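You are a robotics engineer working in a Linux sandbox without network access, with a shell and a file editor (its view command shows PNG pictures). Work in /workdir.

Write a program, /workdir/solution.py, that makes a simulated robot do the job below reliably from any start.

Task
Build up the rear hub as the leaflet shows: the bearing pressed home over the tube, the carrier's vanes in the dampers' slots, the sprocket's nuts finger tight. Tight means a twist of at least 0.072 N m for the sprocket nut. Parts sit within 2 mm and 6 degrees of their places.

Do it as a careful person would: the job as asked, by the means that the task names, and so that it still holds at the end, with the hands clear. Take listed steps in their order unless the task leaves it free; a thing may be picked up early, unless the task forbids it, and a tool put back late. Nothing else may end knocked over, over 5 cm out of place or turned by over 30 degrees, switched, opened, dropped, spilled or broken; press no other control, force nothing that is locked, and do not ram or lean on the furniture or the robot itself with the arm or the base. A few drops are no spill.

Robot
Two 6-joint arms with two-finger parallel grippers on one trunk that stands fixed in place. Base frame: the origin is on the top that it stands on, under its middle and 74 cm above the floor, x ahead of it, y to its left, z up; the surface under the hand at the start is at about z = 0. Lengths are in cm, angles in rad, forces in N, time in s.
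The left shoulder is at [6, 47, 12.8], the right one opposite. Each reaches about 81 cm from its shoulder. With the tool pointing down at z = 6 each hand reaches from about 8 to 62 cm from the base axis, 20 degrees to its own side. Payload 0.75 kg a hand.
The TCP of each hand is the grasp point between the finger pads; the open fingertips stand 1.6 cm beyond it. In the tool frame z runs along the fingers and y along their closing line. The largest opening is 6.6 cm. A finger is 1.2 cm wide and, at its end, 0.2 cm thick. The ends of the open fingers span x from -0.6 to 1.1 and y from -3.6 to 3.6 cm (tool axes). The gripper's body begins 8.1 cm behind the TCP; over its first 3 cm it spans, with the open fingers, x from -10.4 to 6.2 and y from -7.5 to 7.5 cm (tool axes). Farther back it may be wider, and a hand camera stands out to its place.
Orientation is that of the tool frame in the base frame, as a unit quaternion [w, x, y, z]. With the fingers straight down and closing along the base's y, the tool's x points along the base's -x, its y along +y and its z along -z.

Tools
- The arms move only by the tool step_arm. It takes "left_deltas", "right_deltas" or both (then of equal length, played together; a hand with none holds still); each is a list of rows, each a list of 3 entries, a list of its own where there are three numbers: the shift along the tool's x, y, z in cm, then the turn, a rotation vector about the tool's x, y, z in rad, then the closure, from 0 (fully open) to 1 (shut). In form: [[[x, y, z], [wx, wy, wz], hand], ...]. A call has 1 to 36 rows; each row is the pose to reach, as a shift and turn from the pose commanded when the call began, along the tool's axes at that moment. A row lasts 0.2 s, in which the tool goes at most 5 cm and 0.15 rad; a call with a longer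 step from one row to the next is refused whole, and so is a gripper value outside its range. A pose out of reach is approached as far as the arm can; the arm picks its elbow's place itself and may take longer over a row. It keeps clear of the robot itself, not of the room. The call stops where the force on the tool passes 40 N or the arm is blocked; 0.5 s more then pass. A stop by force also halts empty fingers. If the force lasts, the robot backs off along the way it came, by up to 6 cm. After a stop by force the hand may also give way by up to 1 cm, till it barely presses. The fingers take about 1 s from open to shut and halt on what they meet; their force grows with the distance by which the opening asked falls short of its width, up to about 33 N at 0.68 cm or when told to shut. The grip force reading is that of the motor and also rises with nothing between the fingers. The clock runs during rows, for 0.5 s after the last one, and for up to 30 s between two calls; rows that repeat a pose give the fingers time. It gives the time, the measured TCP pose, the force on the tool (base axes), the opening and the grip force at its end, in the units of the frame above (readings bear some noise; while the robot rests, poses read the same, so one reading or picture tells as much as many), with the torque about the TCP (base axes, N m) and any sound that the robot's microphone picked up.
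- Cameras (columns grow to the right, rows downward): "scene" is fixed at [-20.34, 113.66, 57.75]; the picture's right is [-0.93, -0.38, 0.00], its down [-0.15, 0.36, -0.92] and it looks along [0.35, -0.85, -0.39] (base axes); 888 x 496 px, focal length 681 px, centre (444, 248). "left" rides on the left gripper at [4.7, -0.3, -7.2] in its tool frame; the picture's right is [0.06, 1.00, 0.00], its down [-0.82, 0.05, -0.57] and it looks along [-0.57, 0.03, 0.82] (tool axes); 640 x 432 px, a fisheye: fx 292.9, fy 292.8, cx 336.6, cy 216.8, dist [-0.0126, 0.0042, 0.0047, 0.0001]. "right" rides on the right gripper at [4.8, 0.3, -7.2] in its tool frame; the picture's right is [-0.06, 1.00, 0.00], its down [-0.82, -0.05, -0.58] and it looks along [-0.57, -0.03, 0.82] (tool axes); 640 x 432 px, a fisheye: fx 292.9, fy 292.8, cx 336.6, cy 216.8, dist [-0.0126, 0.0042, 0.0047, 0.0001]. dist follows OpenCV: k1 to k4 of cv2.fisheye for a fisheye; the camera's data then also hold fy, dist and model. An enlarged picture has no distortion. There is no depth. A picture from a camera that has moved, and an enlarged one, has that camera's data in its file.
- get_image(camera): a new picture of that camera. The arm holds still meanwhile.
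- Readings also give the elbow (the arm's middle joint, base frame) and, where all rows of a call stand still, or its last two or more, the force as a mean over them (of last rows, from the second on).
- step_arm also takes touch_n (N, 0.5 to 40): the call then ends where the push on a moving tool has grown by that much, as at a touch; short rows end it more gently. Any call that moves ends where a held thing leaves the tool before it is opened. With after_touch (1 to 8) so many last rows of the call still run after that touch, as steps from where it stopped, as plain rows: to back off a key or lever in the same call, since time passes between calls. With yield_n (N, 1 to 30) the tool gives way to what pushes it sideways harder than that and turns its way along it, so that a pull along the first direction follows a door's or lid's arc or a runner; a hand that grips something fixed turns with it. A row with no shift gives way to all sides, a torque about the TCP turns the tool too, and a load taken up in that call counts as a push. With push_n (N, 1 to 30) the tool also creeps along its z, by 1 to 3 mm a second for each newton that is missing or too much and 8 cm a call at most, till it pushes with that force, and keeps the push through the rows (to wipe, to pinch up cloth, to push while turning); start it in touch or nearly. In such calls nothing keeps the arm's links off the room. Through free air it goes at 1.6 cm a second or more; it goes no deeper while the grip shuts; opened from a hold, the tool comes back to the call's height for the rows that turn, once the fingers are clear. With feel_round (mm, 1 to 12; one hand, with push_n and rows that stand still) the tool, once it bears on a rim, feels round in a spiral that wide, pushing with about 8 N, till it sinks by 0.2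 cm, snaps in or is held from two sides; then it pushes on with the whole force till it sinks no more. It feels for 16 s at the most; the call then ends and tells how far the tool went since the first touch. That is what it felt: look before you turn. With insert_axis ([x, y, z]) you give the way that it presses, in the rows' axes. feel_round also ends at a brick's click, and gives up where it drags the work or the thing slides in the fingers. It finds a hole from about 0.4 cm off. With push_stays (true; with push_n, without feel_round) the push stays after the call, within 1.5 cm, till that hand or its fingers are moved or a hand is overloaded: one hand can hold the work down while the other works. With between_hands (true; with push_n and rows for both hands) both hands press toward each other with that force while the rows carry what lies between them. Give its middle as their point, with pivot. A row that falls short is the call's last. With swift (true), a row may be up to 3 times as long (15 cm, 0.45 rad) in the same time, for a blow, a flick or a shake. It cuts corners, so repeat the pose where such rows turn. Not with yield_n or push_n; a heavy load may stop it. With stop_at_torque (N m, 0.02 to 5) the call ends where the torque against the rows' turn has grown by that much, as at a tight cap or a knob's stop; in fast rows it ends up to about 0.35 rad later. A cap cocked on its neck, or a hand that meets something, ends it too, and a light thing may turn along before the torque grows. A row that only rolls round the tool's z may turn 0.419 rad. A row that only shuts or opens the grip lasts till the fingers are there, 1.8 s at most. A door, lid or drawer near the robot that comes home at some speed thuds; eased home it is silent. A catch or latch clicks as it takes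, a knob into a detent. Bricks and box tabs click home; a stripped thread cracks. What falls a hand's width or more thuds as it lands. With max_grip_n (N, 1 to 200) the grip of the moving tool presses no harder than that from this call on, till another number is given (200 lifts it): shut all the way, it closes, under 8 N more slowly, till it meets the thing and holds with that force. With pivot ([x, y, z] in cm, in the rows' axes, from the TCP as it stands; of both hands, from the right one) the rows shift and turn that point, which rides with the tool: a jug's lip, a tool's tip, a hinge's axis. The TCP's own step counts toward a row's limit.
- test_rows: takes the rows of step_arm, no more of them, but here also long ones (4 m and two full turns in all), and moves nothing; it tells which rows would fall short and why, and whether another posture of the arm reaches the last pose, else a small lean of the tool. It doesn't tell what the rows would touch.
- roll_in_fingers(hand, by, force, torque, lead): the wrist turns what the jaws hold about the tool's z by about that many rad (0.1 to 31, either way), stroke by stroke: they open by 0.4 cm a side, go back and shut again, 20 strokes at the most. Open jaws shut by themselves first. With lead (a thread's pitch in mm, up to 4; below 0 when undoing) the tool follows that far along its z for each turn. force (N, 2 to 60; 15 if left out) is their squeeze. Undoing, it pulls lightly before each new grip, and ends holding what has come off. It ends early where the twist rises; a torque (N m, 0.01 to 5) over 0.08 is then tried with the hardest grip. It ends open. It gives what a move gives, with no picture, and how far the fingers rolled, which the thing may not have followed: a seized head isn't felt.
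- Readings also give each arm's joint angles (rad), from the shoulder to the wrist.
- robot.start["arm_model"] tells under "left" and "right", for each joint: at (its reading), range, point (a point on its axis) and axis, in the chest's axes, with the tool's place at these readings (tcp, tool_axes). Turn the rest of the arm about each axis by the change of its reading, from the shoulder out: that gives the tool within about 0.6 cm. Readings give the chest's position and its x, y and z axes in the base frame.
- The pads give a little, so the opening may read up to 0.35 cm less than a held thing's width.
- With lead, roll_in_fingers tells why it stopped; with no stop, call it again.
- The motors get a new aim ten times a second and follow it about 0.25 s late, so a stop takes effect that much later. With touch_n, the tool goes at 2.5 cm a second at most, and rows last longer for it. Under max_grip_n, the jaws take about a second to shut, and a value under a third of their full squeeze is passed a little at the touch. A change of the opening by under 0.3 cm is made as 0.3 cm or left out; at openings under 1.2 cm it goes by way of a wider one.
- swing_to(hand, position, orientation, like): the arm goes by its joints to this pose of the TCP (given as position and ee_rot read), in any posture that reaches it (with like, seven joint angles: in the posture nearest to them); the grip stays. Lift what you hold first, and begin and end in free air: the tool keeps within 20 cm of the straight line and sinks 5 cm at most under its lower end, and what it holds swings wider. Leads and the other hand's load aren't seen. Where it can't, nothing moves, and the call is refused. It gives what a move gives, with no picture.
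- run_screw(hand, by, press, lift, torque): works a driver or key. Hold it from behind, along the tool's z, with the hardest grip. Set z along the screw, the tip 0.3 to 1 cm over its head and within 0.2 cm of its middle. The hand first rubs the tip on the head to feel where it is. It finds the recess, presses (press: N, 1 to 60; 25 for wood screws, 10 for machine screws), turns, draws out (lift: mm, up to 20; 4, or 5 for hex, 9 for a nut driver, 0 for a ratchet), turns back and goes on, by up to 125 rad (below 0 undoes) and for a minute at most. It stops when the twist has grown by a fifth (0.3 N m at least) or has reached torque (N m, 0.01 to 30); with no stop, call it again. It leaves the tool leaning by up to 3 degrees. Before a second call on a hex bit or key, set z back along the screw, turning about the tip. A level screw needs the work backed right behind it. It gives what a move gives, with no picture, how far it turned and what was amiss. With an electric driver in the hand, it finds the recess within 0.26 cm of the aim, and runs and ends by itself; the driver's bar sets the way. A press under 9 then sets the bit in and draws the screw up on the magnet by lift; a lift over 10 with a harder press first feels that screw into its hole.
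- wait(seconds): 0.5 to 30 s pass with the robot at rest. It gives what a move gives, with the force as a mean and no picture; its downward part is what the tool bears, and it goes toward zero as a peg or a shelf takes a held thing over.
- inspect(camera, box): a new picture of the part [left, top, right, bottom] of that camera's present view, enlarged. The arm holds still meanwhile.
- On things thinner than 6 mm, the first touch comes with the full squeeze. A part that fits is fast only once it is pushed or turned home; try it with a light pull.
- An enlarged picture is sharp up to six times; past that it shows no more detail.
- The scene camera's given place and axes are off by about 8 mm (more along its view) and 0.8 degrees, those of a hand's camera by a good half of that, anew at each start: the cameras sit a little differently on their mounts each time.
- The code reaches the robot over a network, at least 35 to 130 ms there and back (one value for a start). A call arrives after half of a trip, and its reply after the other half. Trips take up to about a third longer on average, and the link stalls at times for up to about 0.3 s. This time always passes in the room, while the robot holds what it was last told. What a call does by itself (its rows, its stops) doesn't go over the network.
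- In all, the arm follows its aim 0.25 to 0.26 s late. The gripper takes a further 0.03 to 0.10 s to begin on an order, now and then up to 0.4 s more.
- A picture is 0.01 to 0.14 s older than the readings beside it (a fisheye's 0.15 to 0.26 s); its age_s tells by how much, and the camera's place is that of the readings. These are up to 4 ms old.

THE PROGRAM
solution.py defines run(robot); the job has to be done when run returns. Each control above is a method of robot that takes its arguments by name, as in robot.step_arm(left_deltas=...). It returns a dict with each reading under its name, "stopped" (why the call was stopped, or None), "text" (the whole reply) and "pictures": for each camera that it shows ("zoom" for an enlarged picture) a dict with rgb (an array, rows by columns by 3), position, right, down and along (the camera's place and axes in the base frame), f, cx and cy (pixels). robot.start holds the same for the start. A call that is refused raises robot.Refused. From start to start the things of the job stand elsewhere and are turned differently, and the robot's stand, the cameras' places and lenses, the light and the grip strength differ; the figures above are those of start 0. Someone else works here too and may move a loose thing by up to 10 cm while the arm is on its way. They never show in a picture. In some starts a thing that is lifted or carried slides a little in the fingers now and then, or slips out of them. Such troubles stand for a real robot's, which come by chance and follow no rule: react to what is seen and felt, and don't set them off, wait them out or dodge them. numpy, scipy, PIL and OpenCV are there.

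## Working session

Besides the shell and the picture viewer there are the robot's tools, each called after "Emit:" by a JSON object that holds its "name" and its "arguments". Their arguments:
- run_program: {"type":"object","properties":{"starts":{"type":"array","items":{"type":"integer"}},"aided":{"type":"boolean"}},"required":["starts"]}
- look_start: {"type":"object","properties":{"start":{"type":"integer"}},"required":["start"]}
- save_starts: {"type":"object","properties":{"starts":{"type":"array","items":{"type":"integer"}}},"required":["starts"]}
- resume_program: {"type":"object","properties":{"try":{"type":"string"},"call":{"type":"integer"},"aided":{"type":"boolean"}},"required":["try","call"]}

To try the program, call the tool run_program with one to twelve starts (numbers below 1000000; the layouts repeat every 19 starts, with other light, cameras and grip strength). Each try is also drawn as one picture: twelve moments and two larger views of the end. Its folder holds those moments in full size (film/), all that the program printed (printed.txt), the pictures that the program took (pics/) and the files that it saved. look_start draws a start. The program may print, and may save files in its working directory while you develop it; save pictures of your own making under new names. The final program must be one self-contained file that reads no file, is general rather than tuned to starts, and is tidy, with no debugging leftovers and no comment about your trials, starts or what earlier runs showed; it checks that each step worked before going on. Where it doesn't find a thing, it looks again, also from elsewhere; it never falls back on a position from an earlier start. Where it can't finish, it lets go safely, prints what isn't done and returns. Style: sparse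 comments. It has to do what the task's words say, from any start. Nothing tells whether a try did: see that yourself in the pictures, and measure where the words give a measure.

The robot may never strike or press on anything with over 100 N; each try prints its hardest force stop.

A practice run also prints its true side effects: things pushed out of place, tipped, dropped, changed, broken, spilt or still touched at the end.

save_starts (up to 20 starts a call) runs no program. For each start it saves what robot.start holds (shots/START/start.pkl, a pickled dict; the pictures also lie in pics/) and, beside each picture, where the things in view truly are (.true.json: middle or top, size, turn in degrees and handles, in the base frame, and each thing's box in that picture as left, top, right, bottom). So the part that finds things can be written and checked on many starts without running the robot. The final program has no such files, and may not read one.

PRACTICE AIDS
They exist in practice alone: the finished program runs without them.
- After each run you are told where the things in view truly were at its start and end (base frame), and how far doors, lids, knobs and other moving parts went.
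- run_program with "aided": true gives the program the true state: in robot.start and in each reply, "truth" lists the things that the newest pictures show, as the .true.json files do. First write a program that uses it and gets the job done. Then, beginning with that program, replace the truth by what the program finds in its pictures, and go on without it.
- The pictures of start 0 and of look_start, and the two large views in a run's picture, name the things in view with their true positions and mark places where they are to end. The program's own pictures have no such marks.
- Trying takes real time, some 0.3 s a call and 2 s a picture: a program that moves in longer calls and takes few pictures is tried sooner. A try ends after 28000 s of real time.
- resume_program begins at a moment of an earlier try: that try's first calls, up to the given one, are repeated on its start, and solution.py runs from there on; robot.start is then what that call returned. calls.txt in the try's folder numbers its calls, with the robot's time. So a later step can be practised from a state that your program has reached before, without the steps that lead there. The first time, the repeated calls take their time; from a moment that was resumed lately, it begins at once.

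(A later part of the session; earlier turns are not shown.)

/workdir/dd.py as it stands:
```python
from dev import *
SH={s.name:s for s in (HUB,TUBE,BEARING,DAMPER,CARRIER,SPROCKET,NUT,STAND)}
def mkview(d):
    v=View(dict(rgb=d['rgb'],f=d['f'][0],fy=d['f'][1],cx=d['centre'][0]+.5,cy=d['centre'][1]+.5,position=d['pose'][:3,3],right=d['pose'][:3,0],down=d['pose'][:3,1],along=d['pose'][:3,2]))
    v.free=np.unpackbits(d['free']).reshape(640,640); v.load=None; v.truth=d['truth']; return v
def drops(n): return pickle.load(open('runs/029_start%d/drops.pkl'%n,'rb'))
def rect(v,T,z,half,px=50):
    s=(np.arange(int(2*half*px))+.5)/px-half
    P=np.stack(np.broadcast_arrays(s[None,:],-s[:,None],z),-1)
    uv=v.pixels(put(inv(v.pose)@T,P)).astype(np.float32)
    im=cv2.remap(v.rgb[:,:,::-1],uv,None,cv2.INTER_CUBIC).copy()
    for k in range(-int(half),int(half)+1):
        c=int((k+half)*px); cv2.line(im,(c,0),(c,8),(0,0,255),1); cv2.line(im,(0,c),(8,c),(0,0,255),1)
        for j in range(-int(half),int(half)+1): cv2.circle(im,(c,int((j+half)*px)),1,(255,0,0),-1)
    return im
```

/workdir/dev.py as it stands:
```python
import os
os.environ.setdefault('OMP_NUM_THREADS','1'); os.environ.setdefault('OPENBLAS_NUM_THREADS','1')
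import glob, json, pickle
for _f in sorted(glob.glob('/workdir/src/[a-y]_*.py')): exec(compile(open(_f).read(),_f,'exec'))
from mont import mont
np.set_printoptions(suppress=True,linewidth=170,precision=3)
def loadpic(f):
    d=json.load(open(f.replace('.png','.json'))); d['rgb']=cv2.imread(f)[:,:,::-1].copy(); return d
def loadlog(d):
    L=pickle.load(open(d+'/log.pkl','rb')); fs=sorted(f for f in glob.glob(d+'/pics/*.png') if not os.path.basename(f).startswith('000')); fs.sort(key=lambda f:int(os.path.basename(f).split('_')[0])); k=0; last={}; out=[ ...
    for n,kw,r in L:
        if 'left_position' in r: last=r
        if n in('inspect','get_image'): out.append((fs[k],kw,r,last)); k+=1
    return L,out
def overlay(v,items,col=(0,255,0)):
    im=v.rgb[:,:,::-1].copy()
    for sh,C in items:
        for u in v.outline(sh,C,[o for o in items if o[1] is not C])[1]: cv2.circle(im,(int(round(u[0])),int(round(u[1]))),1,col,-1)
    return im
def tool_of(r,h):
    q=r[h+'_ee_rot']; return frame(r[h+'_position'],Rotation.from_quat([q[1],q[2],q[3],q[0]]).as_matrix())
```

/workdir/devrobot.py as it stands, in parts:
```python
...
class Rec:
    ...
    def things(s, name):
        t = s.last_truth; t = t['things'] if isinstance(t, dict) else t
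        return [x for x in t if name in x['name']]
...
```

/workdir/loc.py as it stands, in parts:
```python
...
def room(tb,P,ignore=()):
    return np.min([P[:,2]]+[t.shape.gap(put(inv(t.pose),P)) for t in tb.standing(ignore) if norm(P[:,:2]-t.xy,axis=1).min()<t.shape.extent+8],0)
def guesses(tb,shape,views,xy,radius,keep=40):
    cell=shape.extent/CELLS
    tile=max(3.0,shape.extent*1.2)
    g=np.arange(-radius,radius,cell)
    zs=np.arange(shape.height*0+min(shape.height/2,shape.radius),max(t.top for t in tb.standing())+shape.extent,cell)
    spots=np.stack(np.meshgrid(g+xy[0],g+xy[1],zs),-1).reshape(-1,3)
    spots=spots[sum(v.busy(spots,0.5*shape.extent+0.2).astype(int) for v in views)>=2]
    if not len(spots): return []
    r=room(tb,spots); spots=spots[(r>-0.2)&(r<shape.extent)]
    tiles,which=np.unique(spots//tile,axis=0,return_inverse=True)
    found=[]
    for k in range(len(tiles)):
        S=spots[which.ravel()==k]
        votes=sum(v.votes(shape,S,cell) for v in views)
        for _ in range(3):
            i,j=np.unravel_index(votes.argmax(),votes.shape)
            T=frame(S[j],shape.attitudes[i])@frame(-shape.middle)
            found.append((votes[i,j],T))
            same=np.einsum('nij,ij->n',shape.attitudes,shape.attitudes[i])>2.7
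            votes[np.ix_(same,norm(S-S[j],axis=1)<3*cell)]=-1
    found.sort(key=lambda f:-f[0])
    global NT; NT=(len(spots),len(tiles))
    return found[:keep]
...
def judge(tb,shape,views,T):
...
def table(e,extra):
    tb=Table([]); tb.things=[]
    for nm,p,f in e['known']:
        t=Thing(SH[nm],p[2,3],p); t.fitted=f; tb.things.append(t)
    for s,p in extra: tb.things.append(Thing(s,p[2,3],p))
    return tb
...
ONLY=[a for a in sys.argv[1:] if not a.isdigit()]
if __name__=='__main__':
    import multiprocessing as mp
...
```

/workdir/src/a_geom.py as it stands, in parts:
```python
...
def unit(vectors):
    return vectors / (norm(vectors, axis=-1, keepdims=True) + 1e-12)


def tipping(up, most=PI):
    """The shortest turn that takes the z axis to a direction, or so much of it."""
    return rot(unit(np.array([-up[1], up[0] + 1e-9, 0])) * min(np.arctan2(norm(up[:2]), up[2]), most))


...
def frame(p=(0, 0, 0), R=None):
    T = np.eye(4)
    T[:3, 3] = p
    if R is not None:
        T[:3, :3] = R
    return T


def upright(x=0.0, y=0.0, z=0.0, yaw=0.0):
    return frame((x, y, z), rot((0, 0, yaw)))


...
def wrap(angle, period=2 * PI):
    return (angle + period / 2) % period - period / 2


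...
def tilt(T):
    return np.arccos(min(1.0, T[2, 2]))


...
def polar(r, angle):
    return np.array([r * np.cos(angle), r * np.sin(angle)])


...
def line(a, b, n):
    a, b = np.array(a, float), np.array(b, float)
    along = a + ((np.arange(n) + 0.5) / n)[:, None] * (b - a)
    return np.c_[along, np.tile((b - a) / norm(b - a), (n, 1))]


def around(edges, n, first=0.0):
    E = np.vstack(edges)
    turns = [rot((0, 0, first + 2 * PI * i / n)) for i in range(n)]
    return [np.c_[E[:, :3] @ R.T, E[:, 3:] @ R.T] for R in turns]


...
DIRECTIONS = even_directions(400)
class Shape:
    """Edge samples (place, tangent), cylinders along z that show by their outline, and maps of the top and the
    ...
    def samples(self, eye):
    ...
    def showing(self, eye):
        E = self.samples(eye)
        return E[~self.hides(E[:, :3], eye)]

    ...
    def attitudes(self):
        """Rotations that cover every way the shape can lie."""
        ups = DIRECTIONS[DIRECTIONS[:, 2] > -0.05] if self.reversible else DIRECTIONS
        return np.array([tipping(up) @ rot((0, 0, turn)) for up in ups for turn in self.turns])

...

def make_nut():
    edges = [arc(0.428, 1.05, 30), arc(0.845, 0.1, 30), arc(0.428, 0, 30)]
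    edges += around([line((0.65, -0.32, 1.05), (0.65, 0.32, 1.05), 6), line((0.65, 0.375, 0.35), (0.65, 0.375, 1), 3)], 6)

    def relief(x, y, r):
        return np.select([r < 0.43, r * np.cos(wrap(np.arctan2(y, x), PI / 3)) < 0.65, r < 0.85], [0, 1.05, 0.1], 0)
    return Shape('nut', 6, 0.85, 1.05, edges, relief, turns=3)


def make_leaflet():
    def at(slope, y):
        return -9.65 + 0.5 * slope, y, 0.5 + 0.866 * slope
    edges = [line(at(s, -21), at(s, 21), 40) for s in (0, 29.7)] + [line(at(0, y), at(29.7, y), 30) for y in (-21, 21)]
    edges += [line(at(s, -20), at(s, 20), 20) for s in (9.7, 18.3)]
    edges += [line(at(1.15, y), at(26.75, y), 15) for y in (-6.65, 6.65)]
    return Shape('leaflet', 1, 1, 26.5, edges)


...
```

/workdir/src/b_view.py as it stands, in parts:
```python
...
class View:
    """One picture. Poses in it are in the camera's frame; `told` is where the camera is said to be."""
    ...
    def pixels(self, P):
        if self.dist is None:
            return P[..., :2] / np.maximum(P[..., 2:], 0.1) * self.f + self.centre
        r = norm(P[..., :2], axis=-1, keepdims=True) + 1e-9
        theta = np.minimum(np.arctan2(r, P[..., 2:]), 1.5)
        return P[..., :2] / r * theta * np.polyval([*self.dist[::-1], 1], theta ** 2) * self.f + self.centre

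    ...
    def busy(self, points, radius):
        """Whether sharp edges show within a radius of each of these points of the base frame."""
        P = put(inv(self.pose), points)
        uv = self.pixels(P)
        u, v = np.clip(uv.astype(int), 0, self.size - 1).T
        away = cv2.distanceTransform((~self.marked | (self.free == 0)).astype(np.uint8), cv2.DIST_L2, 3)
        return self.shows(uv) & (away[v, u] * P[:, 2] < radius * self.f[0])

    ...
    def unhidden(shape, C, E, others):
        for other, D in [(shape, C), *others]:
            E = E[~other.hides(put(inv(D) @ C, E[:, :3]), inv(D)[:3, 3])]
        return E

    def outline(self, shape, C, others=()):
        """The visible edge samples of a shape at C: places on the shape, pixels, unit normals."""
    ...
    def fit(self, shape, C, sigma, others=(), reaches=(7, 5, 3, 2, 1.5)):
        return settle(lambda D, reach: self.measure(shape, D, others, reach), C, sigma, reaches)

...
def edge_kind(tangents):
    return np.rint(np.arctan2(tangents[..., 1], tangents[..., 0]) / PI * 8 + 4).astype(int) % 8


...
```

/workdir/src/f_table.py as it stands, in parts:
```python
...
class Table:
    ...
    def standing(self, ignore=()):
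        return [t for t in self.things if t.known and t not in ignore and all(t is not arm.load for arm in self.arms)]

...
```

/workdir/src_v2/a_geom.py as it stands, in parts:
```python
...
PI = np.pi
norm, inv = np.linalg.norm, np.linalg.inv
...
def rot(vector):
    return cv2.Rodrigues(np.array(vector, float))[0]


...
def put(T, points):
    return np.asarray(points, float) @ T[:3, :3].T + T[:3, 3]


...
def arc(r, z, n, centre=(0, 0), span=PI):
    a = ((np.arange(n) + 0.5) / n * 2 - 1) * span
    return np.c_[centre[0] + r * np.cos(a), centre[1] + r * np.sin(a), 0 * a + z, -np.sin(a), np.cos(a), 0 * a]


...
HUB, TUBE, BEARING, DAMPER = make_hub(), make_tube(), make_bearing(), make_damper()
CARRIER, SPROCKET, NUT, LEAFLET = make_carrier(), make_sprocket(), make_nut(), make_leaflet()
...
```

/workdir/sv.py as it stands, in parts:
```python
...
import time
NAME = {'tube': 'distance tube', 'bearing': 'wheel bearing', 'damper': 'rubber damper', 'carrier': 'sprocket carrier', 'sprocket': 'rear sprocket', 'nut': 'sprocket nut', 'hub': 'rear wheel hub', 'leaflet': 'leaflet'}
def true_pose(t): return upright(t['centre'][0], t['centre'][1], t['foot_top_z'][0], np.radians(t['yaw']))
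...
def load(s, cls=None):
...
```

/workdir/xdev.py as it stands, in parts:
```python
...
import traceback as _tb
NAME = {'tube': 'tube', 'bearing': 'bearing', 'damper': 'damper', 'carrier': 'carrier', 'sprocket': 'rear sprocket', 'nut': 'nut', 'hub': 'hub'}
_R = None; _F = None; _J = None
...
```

View /tmp/m.png

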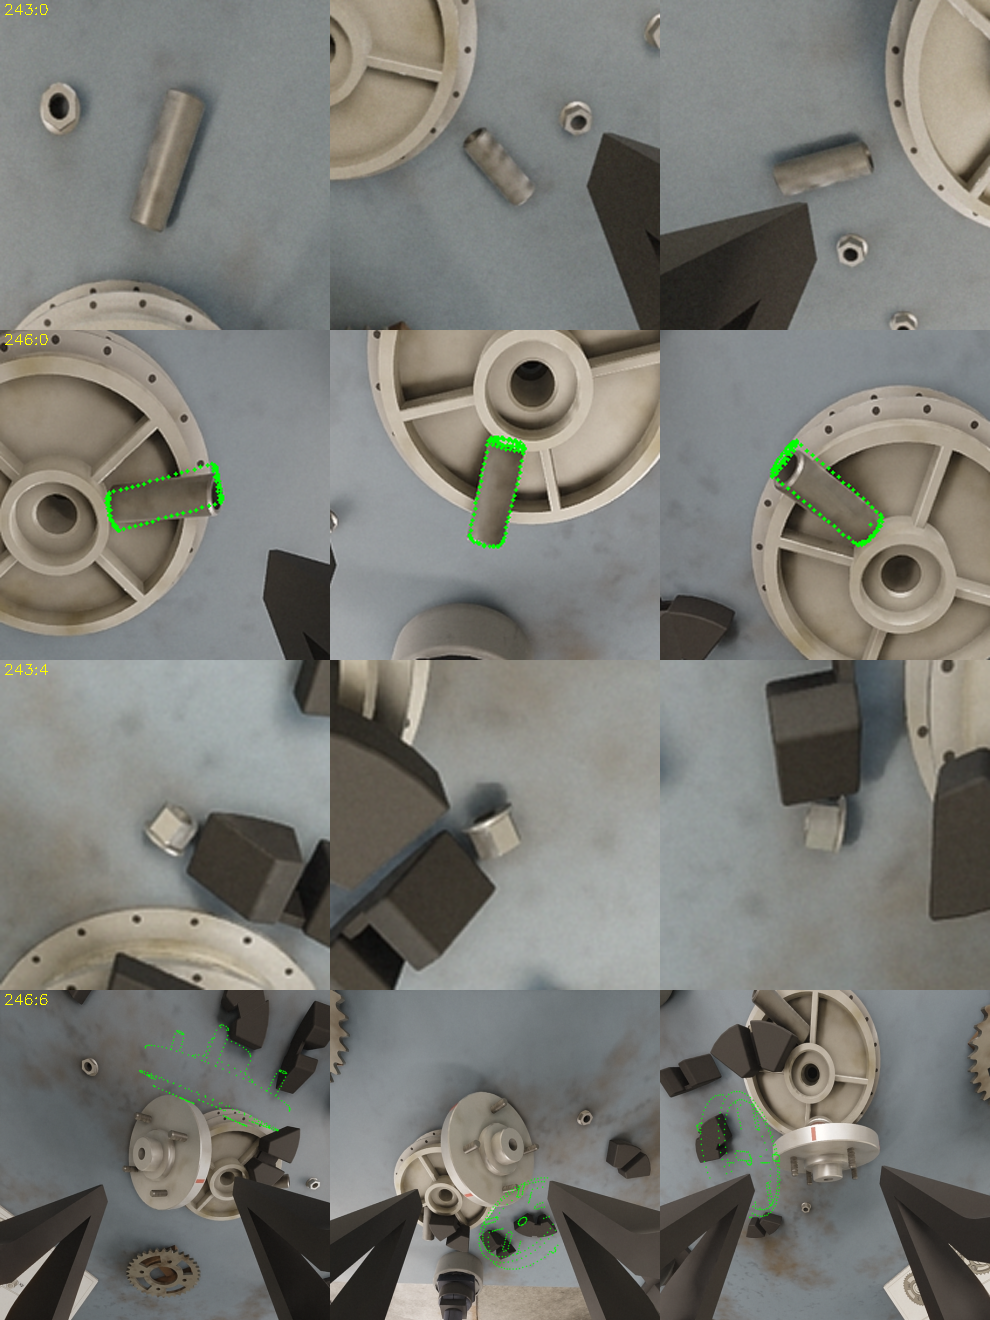

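```bash
cd /workdir && cat > gt.py <<'E'
from loc import *
import copy
NM={'distance tube':TUBE,'wheel bearing':BEARING,'rubber damper':DAMPER,'sprocket carrier':CARRIER,'sprocket nut':NUT,'rear sprocket':SPROCKET,'rear wheel hub':HUB}
def one(n):
    out=[];prev=[]
    for k,e in enumerate(drops(n)):
        V=[mkview(d) for d in e['views']]; tb=table(e,[]); p=e['drop'][:3,3]
        T=[]
        for v in V[::-1]:
            for t in v.truth:
                if t['name'] in NM and not any(u['name']==t['name'] and norm(np.array(u['centre'])-t['centre'])<0.8 for u in T): T.append(t)
        hub=[t for t in T if 'hub' in t['name']]; off=np.r_[tb.things[0].xy-hub[0]['centre'][:2],0] if hub else np.zeros(3)
        new=[t for t in T if not any(th.shape is NM[t['name']] and norm(put(th.pose,th.shape.middle)-off-t['centre'])<0.9 for th in tb.things) and norm(np.array(t['centre'][:2])-p[:2])<22]
        res=[]
        for t in new:
            s=NM[t['name']]
            old=[r for r in prev if r['shape']==s.name and r['truth']==t]
            if old: res.append(dict(old[0],fresh=False)); continue
            cell=s.extent/12; g=np.arange(-3,4)*min(cell,0.25); S=np.stack(np.meshgrid(g,g,g),-1).reshape(-1,3)+off+t['centre']
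            tl=np.degrees(np.arccos(s.attitudes[:,2,2])); ok=(abs(tl-t['tilt'])<11)|(s.reversible&(abs(180-tl-t['tilt'])<11))
            s2=copy.copy(s); s2.__dict__['attitudes']=s.attitudes[ok]; s2.__dict__['aspects']=s.aspects
            votes=sum(v.votes(s2,S,cell) for v in V); best=votes.max(1); R=[]
            for i in np.argsort(-best)[:30]:
                r=judge(tb,s,V,frame(S[votes[i].argmax()],s2.attitudes[i])@frame(-s.middle)); tl=np.degrees(tilt(r['pose']))
                r['dt']=min(abs(tl-t['tilt']),abs(180-tl-t['tilt']) if s.reversible else 999); R.append(r)
            r=max(R,key=lambda r:r['score']-(r['dt']>8)); 
            res.append(dict(r,shape=s.name,truth=t,fresh=not any(q['shape']==s.name and norm(np.array(q['truth']['centre'])-t['centre'])<1 for q in prev)))
        c=[r for r in res if r['shape']==e['shape'] and r['fresh']]
        if c:
            r=min(c,key=lambda r:norm(r['pose'][:2,3]-p[:2])); r['target']=k
            print(n,k,r['shape'][:4],'t%d dt%.0f s%.2f sh%.2f rm%.1f d%.0f'%(r['truth']['tilt'],r['dt'],r['score'],r['shown'],r['room'],norm(put(r['pose'],SH[r['shape']].middle)[:2]-p[:2])),r['each'],flush=True)
        else: print(n,k,e['shape'],'none')
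        prev=res; out.append(res)
    pickle.dump(out,open('gt%d.pkl'%n,'wb'))
import multiprocessing as mp
mp.Pool(2).map(one,[240,241,242,243,244,245,246,248,250,257],1)
E
time python3 gt.py | sort -k3,3 -s
```

```text
240 2 bear t52 dt1 s0.77 sh0.99 rm-0.0 d1 [0.76, 0.73, 0.78, 0.8]
241 4 bear t180 dt1 s0.76 sh1.00 rm-0.0 d6 [0.81, 0.71, 0.75, 0.79]
242 2 bear t0 dt1 s0.82 sh1.00 rm1.4 d0 [0.82, 0.85, 0.81, 0.79]
243 2 bear t40 dt1 s0.84 sh0.95 rm-0.0 d2 [0.91, 0.84, 0.81, 0.81]
246 2 bear t0 dt0 s0.88 sh1.00 rm-0.0 d0 [0.9, 0.89, 0.89, 0.85]
250 2 bear t0 dt1 s0.84 sh1.00 rm0.1 d0 [0.85, 0.86, 0.84, 0.81]
257 2 bear t149 dt0 s0.85 sh1.00 rm-0.1 d1 [0.88, 0.85, 0.86, 0.79]
244 4 bearing none
240 6 carr t180 dt1 s0.68 sh0.39 rm0.2 d17 [0.64, 0.71, 0.73, 0.6]
241 5 carr t52 dt1 s0.66 sh1.00 rm-0.2 d3 [0.65, 0.64, 0.63, 0.71]
242 4 carr t66 dt0 s0.68 sh0.99 rm-0.0 d4 [0.66, 0.69, 0.63, 0.73]
243 6 carr t0 dt4 s0.02 sh0.99 rm-0.7 d11 [0.02, 0.01, 0.03, 0.02]
244 5 carr t180 dt0 s0.65 sh0.53 rm-0.0 d19 [0.62, 0.7, 0.62, 0.56]
246 6 carr t51 dt0 s0.76 sh1.00 rm0.0 d2 [0.8, 0.75, 0.71, 0.8]
250 6 carr t180 dt1 s0.63 sh0.93 rm0.1 d14 [0.61, 0.65, 0.65, 0.61]
257 6 carr t33 dt0 s0.75 sh0.98 rm-0.1 d6 [0.68, 0.77, 0.75, 0.8]
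240 1 damp t157 dt1 s0.65 sh1.00 rm0.0 d4 [0.73, 0.57, 0.55, 0.76]
241 0 damp t0 dt2 s0.66 sh1.00 rm0.0 d0 [0.67, 0.63, 0.69, 0.65]
241 2 damp t90 dt0 s0.64 sh1.00 rm-0.3 d8 [0.61, 0.66, 0.68, 0.62]
240 3 damp t180 dt0 s0.65 sh0.99 rm0.2 d7 [0.66, 0.59, 0.71, 0.66]
240 5 damp t28 dt2 s0.64 sh1.01 rm0.8 d1 [0.65, 0.58, 0.64, 0.7]
242 1 damp t0 dt2 s0.65 sh1.00 rm0.0 d0 [0.67, 0.56, 0.69, 0.68]
243 1 damp t14 dt1 s0.76 sh1.00 rm0.1 d1 [0.78, 0.65, 0.8, 0.84]
243 3 damp t90 dt1 s0.79 sh1.00 rm-0.0 d4 [0.79, 0.68, 0.84, 0.83]
244 0 damp t14 dt1 s0.75 sh0.99 rm0.1 d1 [0.73, 0.67, 0.78, 0.8]
243 5 damp t14 dt5 s0.14 sh1.00 rm4.3 d0 [0.15, 0.06, 0.3, 0.06]
244 2 damp t90 dt1 s0.73 sh0.35 rm-0.1 d15 [0.67, 0.85, 0.0, 0.72]
245 3 damp t40 dt0 s0.79 sh1.00 rm-0.2 d1 [0.81, 0.77, 0.77, 0.81]
246 1 damp t15 dt0 s0.73 sh1.00 rm0.2 d1 [0.65, 0.72, 0.77, 0.78]
246 3 damp t90 dt1 s0.82 sh1.00 rm-0.0 d8 [0.79, 0.88, 0.83, 0.77]
245 4 damp t0 dt2 s0.70 sh0.97 rm-0.2 d4 [0.74, 0.66, 0.66, 0.73]
246 5 damp t7 dt1 s0.72 sh0.98 rm-0.1 d4 [0.65, 0.74, 0.75, 0.74]
248 3 damp t0 dt1 s0.68 sh1.00 rm0.1 d9 [0.66, 0.63, 0.74, 0.68]
248 4 damp t180 dt0 s0.73 sh0.95 rm0.0 d17 [0.75, 0.72, 0.72, 0.74]
250 1 damp t15 dt1 s0.64 sh1.00 rm0.2 d1 [0.6, 0.58, 0.69, 0.72]
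257 1 damp t0 dt1 s0.75 sh0.99 rm0.0 d1 [0.73, 0.74, 0.72, 0.8]
250 3 damp t0 dt1 s0.71 sh0.97 rm-0.0 d7 [0.69, 0.69, 0.81, 0.65]
257 3 damp t180 dt3 s0.73 sh1.00 rm-0.1 d15 [0.8, 0.65, 0.78, 0.69]
250 5 damp t0 dt2 s0.76 sh0.75 rm0.0 d19 [0.75, 0.96, 0.77, 0.71]
257 5 damp t9 dt1 s0.81 sh0.73 rm-0.9 d5 [0.81, 0.83, 0.72, 0.85]
241 3 nut t180 dt8 s0.73 sh1.00 rm-0.3 d4 [0.75, 0.75, 0.74, 0.66]
240 4 nut t0 dt5 s0.71 sh1.00 rm0.2 d0 [0.74, 0.67, 0.7, 0.75]
242 3 nut t0 dt3 s0.69 sh1.00 rm0.1 d10 [0.73, 0.68, 0.7, 0.66]
243 4 nut t90 dt7 s0.64 sh1.00 rm0.1 d3 [0.67, 0.73, 0.55, 0.63]
244 3 nut t90 dt7 s0.67 sh1.00 rm0.1 d6 [0.74, 0.71, 0.62, 0.6]
245 0 nut t90 dt4 s0.64 sh0.97 rm-0.1 d1 [0.59, 0.59, 0.72, 0.64]
245 1 nut t28 dt0 s0.81 sh1.00 rm0.0 d0 [0.89, 0.89, 0.7, 0.79]
245 2 nut t0 dt0 s0.85 sh1.00 rm-0.1 d0 [0.86, 0.88, 0.81, 0.86]
246 4 nut t90 dt1 s0.57 sh1.00 rm0.1 d3 [0.59, 0.64, 0.54, 0.49]
245 5 nut t0 dt1 s0.65 sh1.00 rm-0.1 d0 [0.76, 0.73, 0.77, 0.28]
248 0 nut t0 dt1 s0.79 sh1.00 rm-0.1 d1 [0.79, 0.83, 0.78, 0.74]
248 1 nut t90 dt0 s0.72 sh0.91 rm-0.2 d3 [0.82, 0.79, 0.63, 0.64]
248 2 nut t11 dt0 s0.74 sh0.99 rm-0.0 d1 [0.74, 0.82, 0.73, 0.65]
250 4 nut t90 dt7 s0.68 sh1.00 rm-0.2 d17 [0.7, 0.65, 0.77, 0.57]
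257 4 nut t0 dt1 s0.77 sh1.00 rm0.0 d2 [0.81, 0.76, 0.72, 0.81]
240 0 tube t0 dt0 s0.65 sh0.98 rm0.1 d0 [0.6, 0.77, 0.62, 0.63]
241 1 tube t90 dt1 s0.56 sh1.00 rm0.1 d6 [0.65, 0.51, 0.58, 0.5]
242 0 tube t0 dt1 s0.57 sh1.00 rm-0.0 d0 [0.55, 0.55, 0.57, 0.61]
243 0 tube t90 dt1 s0.65 sh0.99 rm-0.1 d9 [0.61, 0.69, 0.66, 0.66]
244 1 tube t90 dt2 s0.60 sh1.00 rm0.1 d5 [0.6, 0.66, 0.59, 0.55]
246 0 tube t63 dt0 s0.78 sh0.96 rm0.1 d2 [0.79, 0.75, 0.8, 0.78]
250 0 tube t0 dt2 s0.58 sh1.01 rm0.0 d0 [0.43, 0.62, 0.59, 0.66]
257 0 tube t62 dt1 s0.72 sh0.95 rm-0.1 d2 [0.75, 0.79, 0.63, 0.72]
real	1m31.450s
user	2m57.894s
sys	0m0.432s
```

```bash
cd /workdir && cat > gv.py <<'E'
from dd import *
import sys
def target(n,k): return [r for r in pickle.load(open('gt%d.pkl'%n,'rb'))[k] if r.get('target')==k][0]
if __name__=='__main__':
  rows=[]
  for a in sys.argv[1:]:
    n,k=map(int,a.split(':')); e=drops(n)[k]; r=target(n,k); V=[mkview(d) for d in e['views']]; shape=SH[e['shape']]; ims=[]
    for v in V:
        C=inv(v.pose)@r['pose']; m=put(C,shape.middle); u=v.pixels(m); h=shape.extent*1.35*v.f[0]/m[2]*norm(m)/m[2]; S=300; s=S/2/h
        M=np.array([[s,0,S/2-s*u[0]],[0,s,S/2-s*u[1]]]); im=cv2.warpAffine(v.rgb[:,:,::-1].copy(),M,(S,S),flags=cv2.INTER_CUBIC)
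        C=v.fit(shape,C,(.01,.01,.01,.08,.08,.08),(),(3,2,1.5)).pose
        for q in v.outline(shape,C)[1]: cv2.circle(im,tuple(np.rint(M[:,:2]@q+M[:,2]).astype(int).tolist()),1,(0,255,0),-1)
        ims.append(im)
    ims+=[ims[0]*0]*(4-len(ims)); r=np.hstack(ims); cv2.putText(r,a,(3,14),0,.5,(0,255,255),1); rows.append(r)
  cv2.imwrite('/tmp/m.png',np.vstack(rows))
E
python3 gv.py 243:4 244:3 246:4 241:3 240:3
```

```text
(no output)
```

View /tmp/m.png

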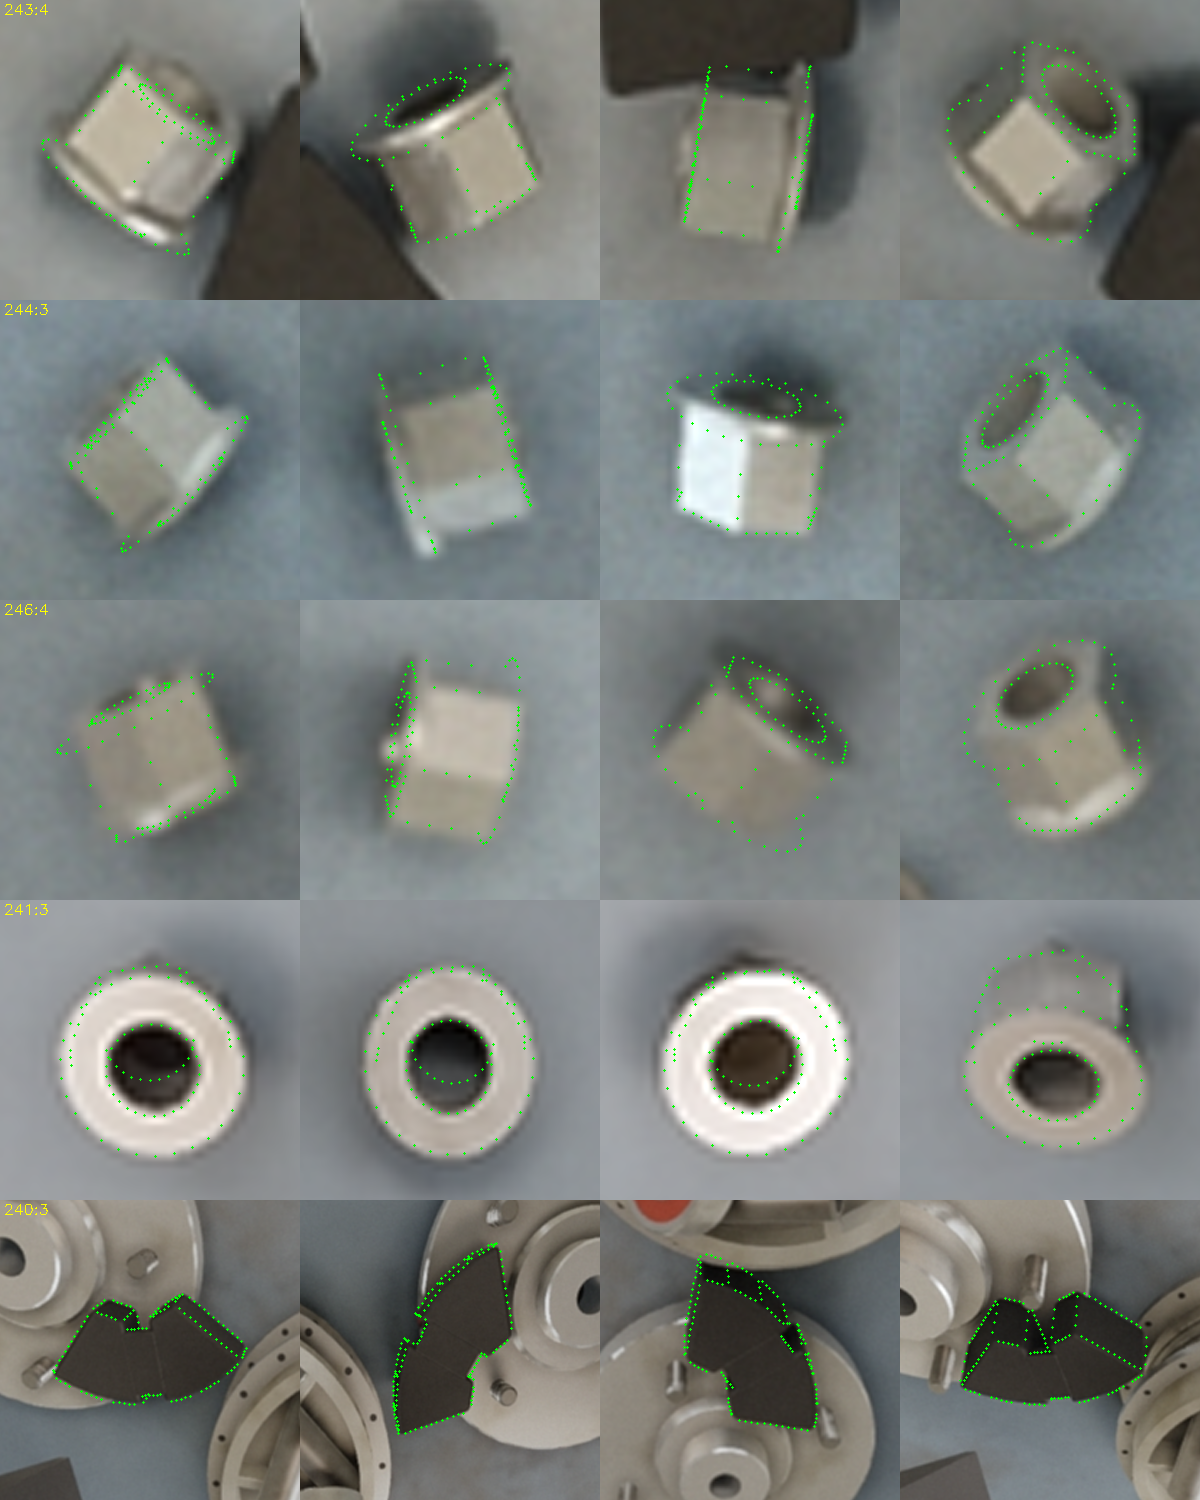

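```bash
cd /workdir && cat > t2.py <<'E'
from gv import *
from loc import judge,table
L=[(243,4),(244,3),(246,4),(250,4),(245,0),(248,1),(241,3),(245,1),(248,2),(240,4),(242,3),(257,4)]
D=[]
for n,k in L:
    e=drops(n)[k]; r=target(n,k); T=r['pose']
    if (n,k)==(246,4): T=T@frame((0,0,1.05),rot((PI,0,0)))
    D.append(([mkview(d) for d in e['views']],table(e,[]),T,r['truth']))
print(r['truth'])
def mk(tf=.16,th=.97,a=.65,rf=.845,rh=.428,z0=0,zh=1.05,base=1,nv=5,rh0=.428):
    c=a/3**.5
    edges=[arc(rh,zh,30),arc(rf,z0,24),arc(rf,tf,24),arc(rh0,z0,24)]
    side=[line((a,-c+.05,th),(a,c-.05,th),5),line((a,c,tf+.1),(a,c,th-.05),nv)]+[line((a,-c+.05,tf),(a,c-.05,tf),3)]*base
    edges+=around(side,6)
    def relief(x,y,r): return np.select([r<0.43,r*np.cos(wrap(np.arctan2(y,x),PI/3))<a,r<.85],[0,th+.03,tf+.03],0)
    return Shape('nut',6,.85,1.05,edges,relief,turns=3)
def ev(**k):
    s=mk(**k); R=[max((judge(tb,s,V,T@upright(yaw=y)) for y in (0,.52)),key=lambda r:r['score']) for V,tb,T,t in D]
    print(k,'%.3f'%np.mean([r['score'] for r in R]),[round(np.degrees(tilt(r['pose']))-d[3]['tilt']) for r,d in zip(R,D)],flush=True)
ev()
for k,vs in dict(tf=(.1,.22),th=(.9,1.04),a=(.62,.68),rf=(.82,.87),zh=(.97,1.1),base=(0,),z0=(.04,),rh0=(.39,.46)).items():
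    for v in vs: ev(**{k:v})
E
python3 t2.py
```

```text
{'name': 'sprocket nut', 'centre': [26.7, 10.5, 0.5], 'size': [1.7, 1.5, 1.0], 'yaw': 79.0, 'tilt': 0, 'foot_top_z': [0.0, 1.1]}
{} 0.653 [9, 5, 3, 8, -2, 0, -9, -2, -1, 5, 3, 1]
{'tf': 0.1} 0.648 [8, 4, 1, 8, -2, 1, -10, -1, -2, 5, 3, 1]
{'tf': 0.22} 0.656 [10, 6, 4, 7, -2, -2, -9, -1, -1, 5, 3, 1]
{'th': 0.9} 0.624 [8, 2, -1, 7, -2, -1, -9, 0, -1, 4, 3, 1]
{'th': 1.04} 0.674 [9, 6, 5, 8, -3, 0, -9, -1, -1, 5, 3, 2]
{'a': 0.62} 0.623 [9, 5, 3, 7, -2, 0, -9, -1, 1, 5, 3, 2]
{'a': 0.68} 0.650 [10, 6, 3, 8, -2, 1, -9, -1, -1, 3, 3, 1]
{'rf': 0.82} 0.650 [10, 5, 3, 7, -2, 0, -9, -1, 0, 7, 3, 1]
{'rf': 0.87} 0.648 [9, 6, 3, 8, -2, 1, -9, -2, -1, 3, 3, 1]
{'zh': 0.97} 0.665 [11, 7, 3, 7, -1, -1, -7, 0, 0, 5, 4, 2]
{'zh': 1.1} 0.643 [9, 4, 1, 7, -3, 1, -9, -2, -1, 5, 3, 1]
{'base': 0} 0.672 [11, 6, 3, 8, -2, 0, -8, -1, -1, 5, 3, 1]
{'z0': 0.04} 0.648 [10, 3, 2, 6, -2, 0, -8, -1, 0, 5, 3, 1]
{'rh0': 0.39} 0.657 [10, 5, 3, 8, -2, 0, -8, -1, -3, 5, 3, 1]
{'rh0': 0.46} 0.650 [9, 5, 3, 7, -2, 1, -9, -1, 0, 5, 3, 1]
```

```bash
cd /workdir && python3 - <<'E'
s=open('src/a_geom.py').read()
a=s.index('def make_nut'); b=s.index('def make_leaflet')
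s=s[:a]+'''def make_nut():
    edges = [arc(0.428, 1.04, 30), arc(0.41, 0, 20), arc(0.845, 0.18, 26), arc(0.845, 0.02, 20)]
    edges += around([line((0.65, -0.32, 1.04), (0.65, 0.32, 1.04), 6), line((0.65, 0.375, 0.3), (0.65, 0.375, 1), 4)], 6)

    def relief(x, y, r):
        return np.select([r < 0.43, r * np.cos(wrap(np.arctan2(y, x), PI / 3)) < 0.65, r < 0.85], [0, 1.05, 0.2], 0)
    return Shape('nut', 6, 0.85, 1.05, edges, relief, turns=3)


'''+s[b:]
open('src/a_geom.py','w').write(s)
# fix ground truth of the reversed nut
from dd import *
G=pickle.load(open('gt246.pkl','rb'))
for res in G:
    for r in res:
        if r['shape']=='nut' and r['truth']['tilt']==90 and not r.get('fixed'): r['pose']=r['pose']@frame((0,0,1.05),rot((PI,0,0)))@upright(yaw=0); r['fixed']=1
pickle.dump(G,open('gt246.pkl','wb'))
E
cat > vt.py <<'E'
from loc import *
import copy
OPT=dict(fine=1,mask=0,dedupe=0,sub=0.7,blur=0.7,cells=9,sat=5)
def cases(names=None):
    for n in (240,241,242,243,244,245,246,248,250,257):
        G=pickle.load(open('gt%d.pkl'%n,'rb')); D=None
        for k,res in enumerate(G):
            t=[r for r in res if r.get('target')==k]
            if not t or t[0]['score']<0.5 or names and t[0]['shape'] not in names: continue
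            t=t[0]; D=D or drops(n); e=D[k]; s=SH[t['shape']]
            tb=table(e,[(SH[r['shape']],r['pose']) for r in res if r is not t and r['score']>0.5])
            p=e['drop'][:2,3]; mid=put(t['pose'],s.middle)
            if norm(mid[:2]-p)>11: continue
            yield n,k,s,e,tb,t['pose'],p
def angle(s,A,B):
    """attitude distance modulo symmetry, A may be a stack"""
    D=A[...,:3,:3].swapaxes(-1,-2)@B[:3,:3]
    if not s.fold: c=D[...,2,2]; return np.arccos(np.clip(abs(c) if s.reversible else c,-1,1))
    return np.min([np.arccos(np.clip((np.einsum('...ij,ji->...',D,rot((0,0,2*PI*i/s.fold)))-1)/2,-1,1)) for i in range(s.fold)],0)
def aspects(s):
    out=[]; cell=s.extent/OPT['cells']
    for d in DIRECTIONS:
        E=s.showing(s.middle+25*d)-np.r_[s.middle,0,0,0]
        if OPT['dedupe']:
            R=tipping(d); key=np.c_[np.rint(E[:,:3]@R[:,:2]/cell),edge_kind(E[:,3:]@R)//2]
            E=E[np.sort(np.unique(key,axis=0,return_index=True)[1])]
        out.append(E[np.linspace(0,len(E)-1,80).astype(int)])
    return np.array(out)
def edge_maps(self,C,cell,n):
    f=OPT['fine']; N=(2*n+1)*f; c=cell/f
    steps=((np.arange(2*N)+.5)/2-N/2)*c
    uv=self.pixels(C[:3,3]+steps[:,None,None]*C[:3,1]+steps[:,None]*C[:3,0]).astype(np.float32)
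    flat,free=(cv2.resize(cv2.remap(image,uv,None,cv2.INTER_LINEAR),(N,N),interpolation=cv2.INTER_AREA) for image in (self.tone,self.free.astype(np.float32)))
    gx,gy=cv2.Sobel(flat,-1,1,0)/8,cv2.Sobel(flat,-1,0,1)/8
    xx,xy,yy=(gx*gx).sum(2),(gx*gy).sum(2),(gy*gy).sum(2)
    power=np.array([xx*c*c+2*xy*c*s+yy*s*s for c,s in polar(1,np.arange(8)*PI/8).T.tolist()])
    top=power.max(0)+1e-6
    maps=(power/top)**OPT.get('pw',2)/(1+OPT['sat']/np.sqrt(top))*cv2.erode((free>0.99).astype(np.uint8),None)
    if OPT['mask']:
        K=np.zeros((8,N,N),np.float32); P,t=self.known
        P=put(inv(C),P); t=t@C[:3,:3]; d=norm(C[:3,3]); a=P[:,:2]/(1-P[:,2:]/d); Q=P+.01*t; b=Q[:,:2]/(1-Q[:,2:]/d); kind=edge_kind(b-a); u=unit(b-a)
        for k,p,q in zip(kind,(a-.3*u)/c+N/2-.5,(a+.3*u)/c+N/2-.5):
            if abs(p).max()<2*N:
                for j in (-1,0,1): cv2.line(K[(k+j)%8],np.rint(p).astype(int),np.rint(q).astype(int),1,max(1,int(OPT['mask']/c)))
        maps*=1-K
    if f>1: maps=maps.reshape(8,2*n+1,f,2*n+1,f).max((2,4))
    maps-=OPT['sub']*maps.mean(0)
    return np.array([cv2.GaussianBlur(m,(0,0),OPT['blur']) for m in maps])
View.edge_maps=edge_maps
def trial(c):
    n,k,s,e,tb,T,p=c; V=[mkview(d) for d in e['views'][:3]]
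    for v in V:
        items=[(t.shape,inv(v.pose)@t.pose) for t in tb.standing() if norm(t.xy-p)<22]; P=[];t=[]
        for sh,C in items:
            E=v.unhidden(sh,C,sh.samples(inv(C)[:3,3]),[o for o in items if o[1] is not C]); P.append(put(C,E[:,:3])); t.append(E[:,3:]@C[:3,:3].T)
        v.known=np.vstack(P),np.vstack(t)
    cell=s.extent/OPT['cells']; tile=max(4,s.extent*1.8); g=np.arange(-12,12,cell); mid=put(T,s.middle)
    zs=np.arange(min(s.height/2,s.radius),max(t.top for t in tb.standing())+s.extent,cell)
    spots=np.stack(np.meshgrid(g+p[0],g+p[1],zs),-1).reshape(-1,3)
    spots=spots[sum(v.busy(spots,0.5*s.extent+0.2).astype(int) for v in V)>=2]
    r=room(tb,spots); spots=spots[(r>-0.2)&(r<s.extent)]
    if norm(spots-mid,axis=1).min()>cell: return 'gate'
    tiles,which=np.unique((spots-spots.min(0))//tile,axis=0,return_inverse=True); ang=angle(s,s.attitudes,T); good=-1; others=[]
    for j in range(len(tiles)):
        S=spots[which.ravel()==j]; votes=sum(v.votes(s,S,cell) for v in V)
        near=np.ix_(ang<0.27,norm(S-mid,axis=1)<1.8*cell)
        if votes[near].size: good=max(good,votes[near].max())
        votes[near]=-1; others.append(votes.max(1))
    others=np.concatenate(others); return '%d'%(others>good).sum()
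def run(a):
    name,o=a; OPT.update(o); s=SH[name]
    s.__dict__['aspects']=aspects(s); t=time.time()
    if s is DAMPER: s.turns=np.arange(24)*PI/12
    if s is CARRIER: s.turns=np.arange(6)*PI/12
    C=list(cases([name]))
    if s in (DAMPER,): C=C[::3]
    print(name[:4],o,' '.join(trial(c) for c in C),'%.0fs'%(time.time()-t),flush=True)
if __name__=='__main__':
    import multiprocessing as mp
    names=sys.argv[1].split(','); opts=[eval('dict(%s)'%a) for a in sys.argv[2:]]
    mp.Pool(2,maxtasksperchild=1).map(run,[(n,o) for n in names for o in opts],1)
E
time python3 vt.py tube,carrier,nut "" "dedupe=1" "dedupe=1,fine=2" "dedupe=1,fine=3,mask=.25" | sort
```

```text
carr {'dedupe': 1, 'fine': 2} 68 53 8 6 3s
carr {'dedupe': 1, 'fine': 3, 'mask': 0.25} 1 5 5 1 4s
carr {'dedupe': 1} 856 58 57 564 3s
carr {} 1168 25 372 304 3s
nut {'dedupe': 1, 'fine': 2} 1 gate 0 946 340 293 0 0 390 2163 0 304 11 0 219s
nut {'dedupe': 1, 'fine': 3, 'mask': 0.25} 0 gate 0 1 0 0 0 0 6 11 0 5 0 0 259s
nut {'dedupe': 1} 3 gate 0 1100 327 505 0 0 823 1479 1 754 17 0 199s
nut {} 2 gate 2 1542 686 638 1 1 724 1415 0 873 27 7 199s
tube {'dedupe': 1, 'fine': 2} 0 0 6 6 0 1 0 3 12s
tube {'dedupe': 1, 'fine': 3, 'mask': 0.25} 0 0 0 0 0 0 0 0 26s
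tube {'dedupe': 1} 6 1 29 14 0 33 0 10 9s
tube {} 0 21 5 79 0 66 0 33 9s
real	8m17.275s
user	13m42.470s
sys	1m45.713s
```

```bash
cd /workdir && python3 - <<'E'
s=open('vt.py').read()
s=s.replace("        v.known=np.vstack(P),np.vstack(t)\n","""        v.known=np.vstack(P),np.vstack(t)
        if OPT.get('pix'):
            P,t=v.known; old=v.free.copy()
            cv2.polylines(v.free,np.rint(v.pixels(np.stack([P-.3*t,P+.3*t],1))).clip(-3000,3000).astype(np.int32),False,0,OPT['pix'])
""")
s=s.replace("cv2.erode((free>0.99).astype(np.uint8),None)","(cv2.erode((free>0.99).astype(np.uint8),None) if OPT.get('erode',1) else free>0.99)")
s=s.replace("0.5*s.extent+0.2","OPT.get('gate',.5)*s.extent+0.2")
open('vt.py','w').write(s)
E
time python3 vt.py tube,carrier,bearing,damper "dedupe=1,fine=3,mask=.25" "dedupe=1,fine=3,pix=3,erode=0" "dedupe=1,fine=3,pix=3"  | sort; python3 vt.py nut "dedupe=1,fine=3,pix=3,erode=0,cells=7,gate=.8" "dedupe=1,fine=2,pix=5,erode=0,cells=7,gate=.8"
```

```text
bear {'dedupe': 1, 'fine': 3, 'mask': 0.25} 0 2 1 0 2 1 0 42s
bear {'dedupe': 1, 'fine': 3, 'pix': 3, 'erode': 0} 0 1 0 0 1 0 0 19s
bear {'dedupe': 1, 'fine': 3, 'pix': 3} 0 1 0 0 0 3 0 19s
carr {'dedupe': 1, 'fine': 3, 'mask': 0.25} 1 5 5 1 4s
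carr {'dedupe': 1, 'fine': 3, 'pix': 3, 'erode': 0} 0 3 2 0 3s
carr {'dedupe': 1, 'fine': 3, 'pix': 3} 1 0 1 0 3s
damp {'dedupe': 1, 'fine': 3, 'mask': 0.25} 20 73 33 0 1 162 289 61s
damp {'dedupe': 1, 'fine': 3, 'pix': 3, 'erode': 0} 1 gate 6 1 0 3 12 40s
damp {'dedupe': 1, 'fine': 3, 'pix': 3} 1 gate 50 11 0 228 16 41s
tube {'dedupe': 1, 'fine': 3, 'mask': 0.25} 0 0 0 0 0 0 0 0 26s
tube {'dedupe': 1, 'fine': 3, 'pix': 3, 'erode': 0} 0 0 10 0 0 0 0 0 12s
tube {'dedupe': 1, 'fine': 3, 'pix': 3} 0 0 874 0 0 4 0 4 12s
nut {'dedupe': 1, 'fine': 2, 'pix': 5, 'erode': 0, 'cells': 7, 'gate': 0.8} 0 gate 0 42 0 4 2 gate 212 0 gate 116 gate 0 42s
nut {'dedupe': 1, 'fine': 3, 'pix': 3, 'erode': 0, 'cells': 7, 'gate': 0.8} 0 gate 0 10 0 1 2 0 63 1 gate 0 gate 0 71s
real	2m34.984s
user	4m23.774s
sys	0m18.779s
```

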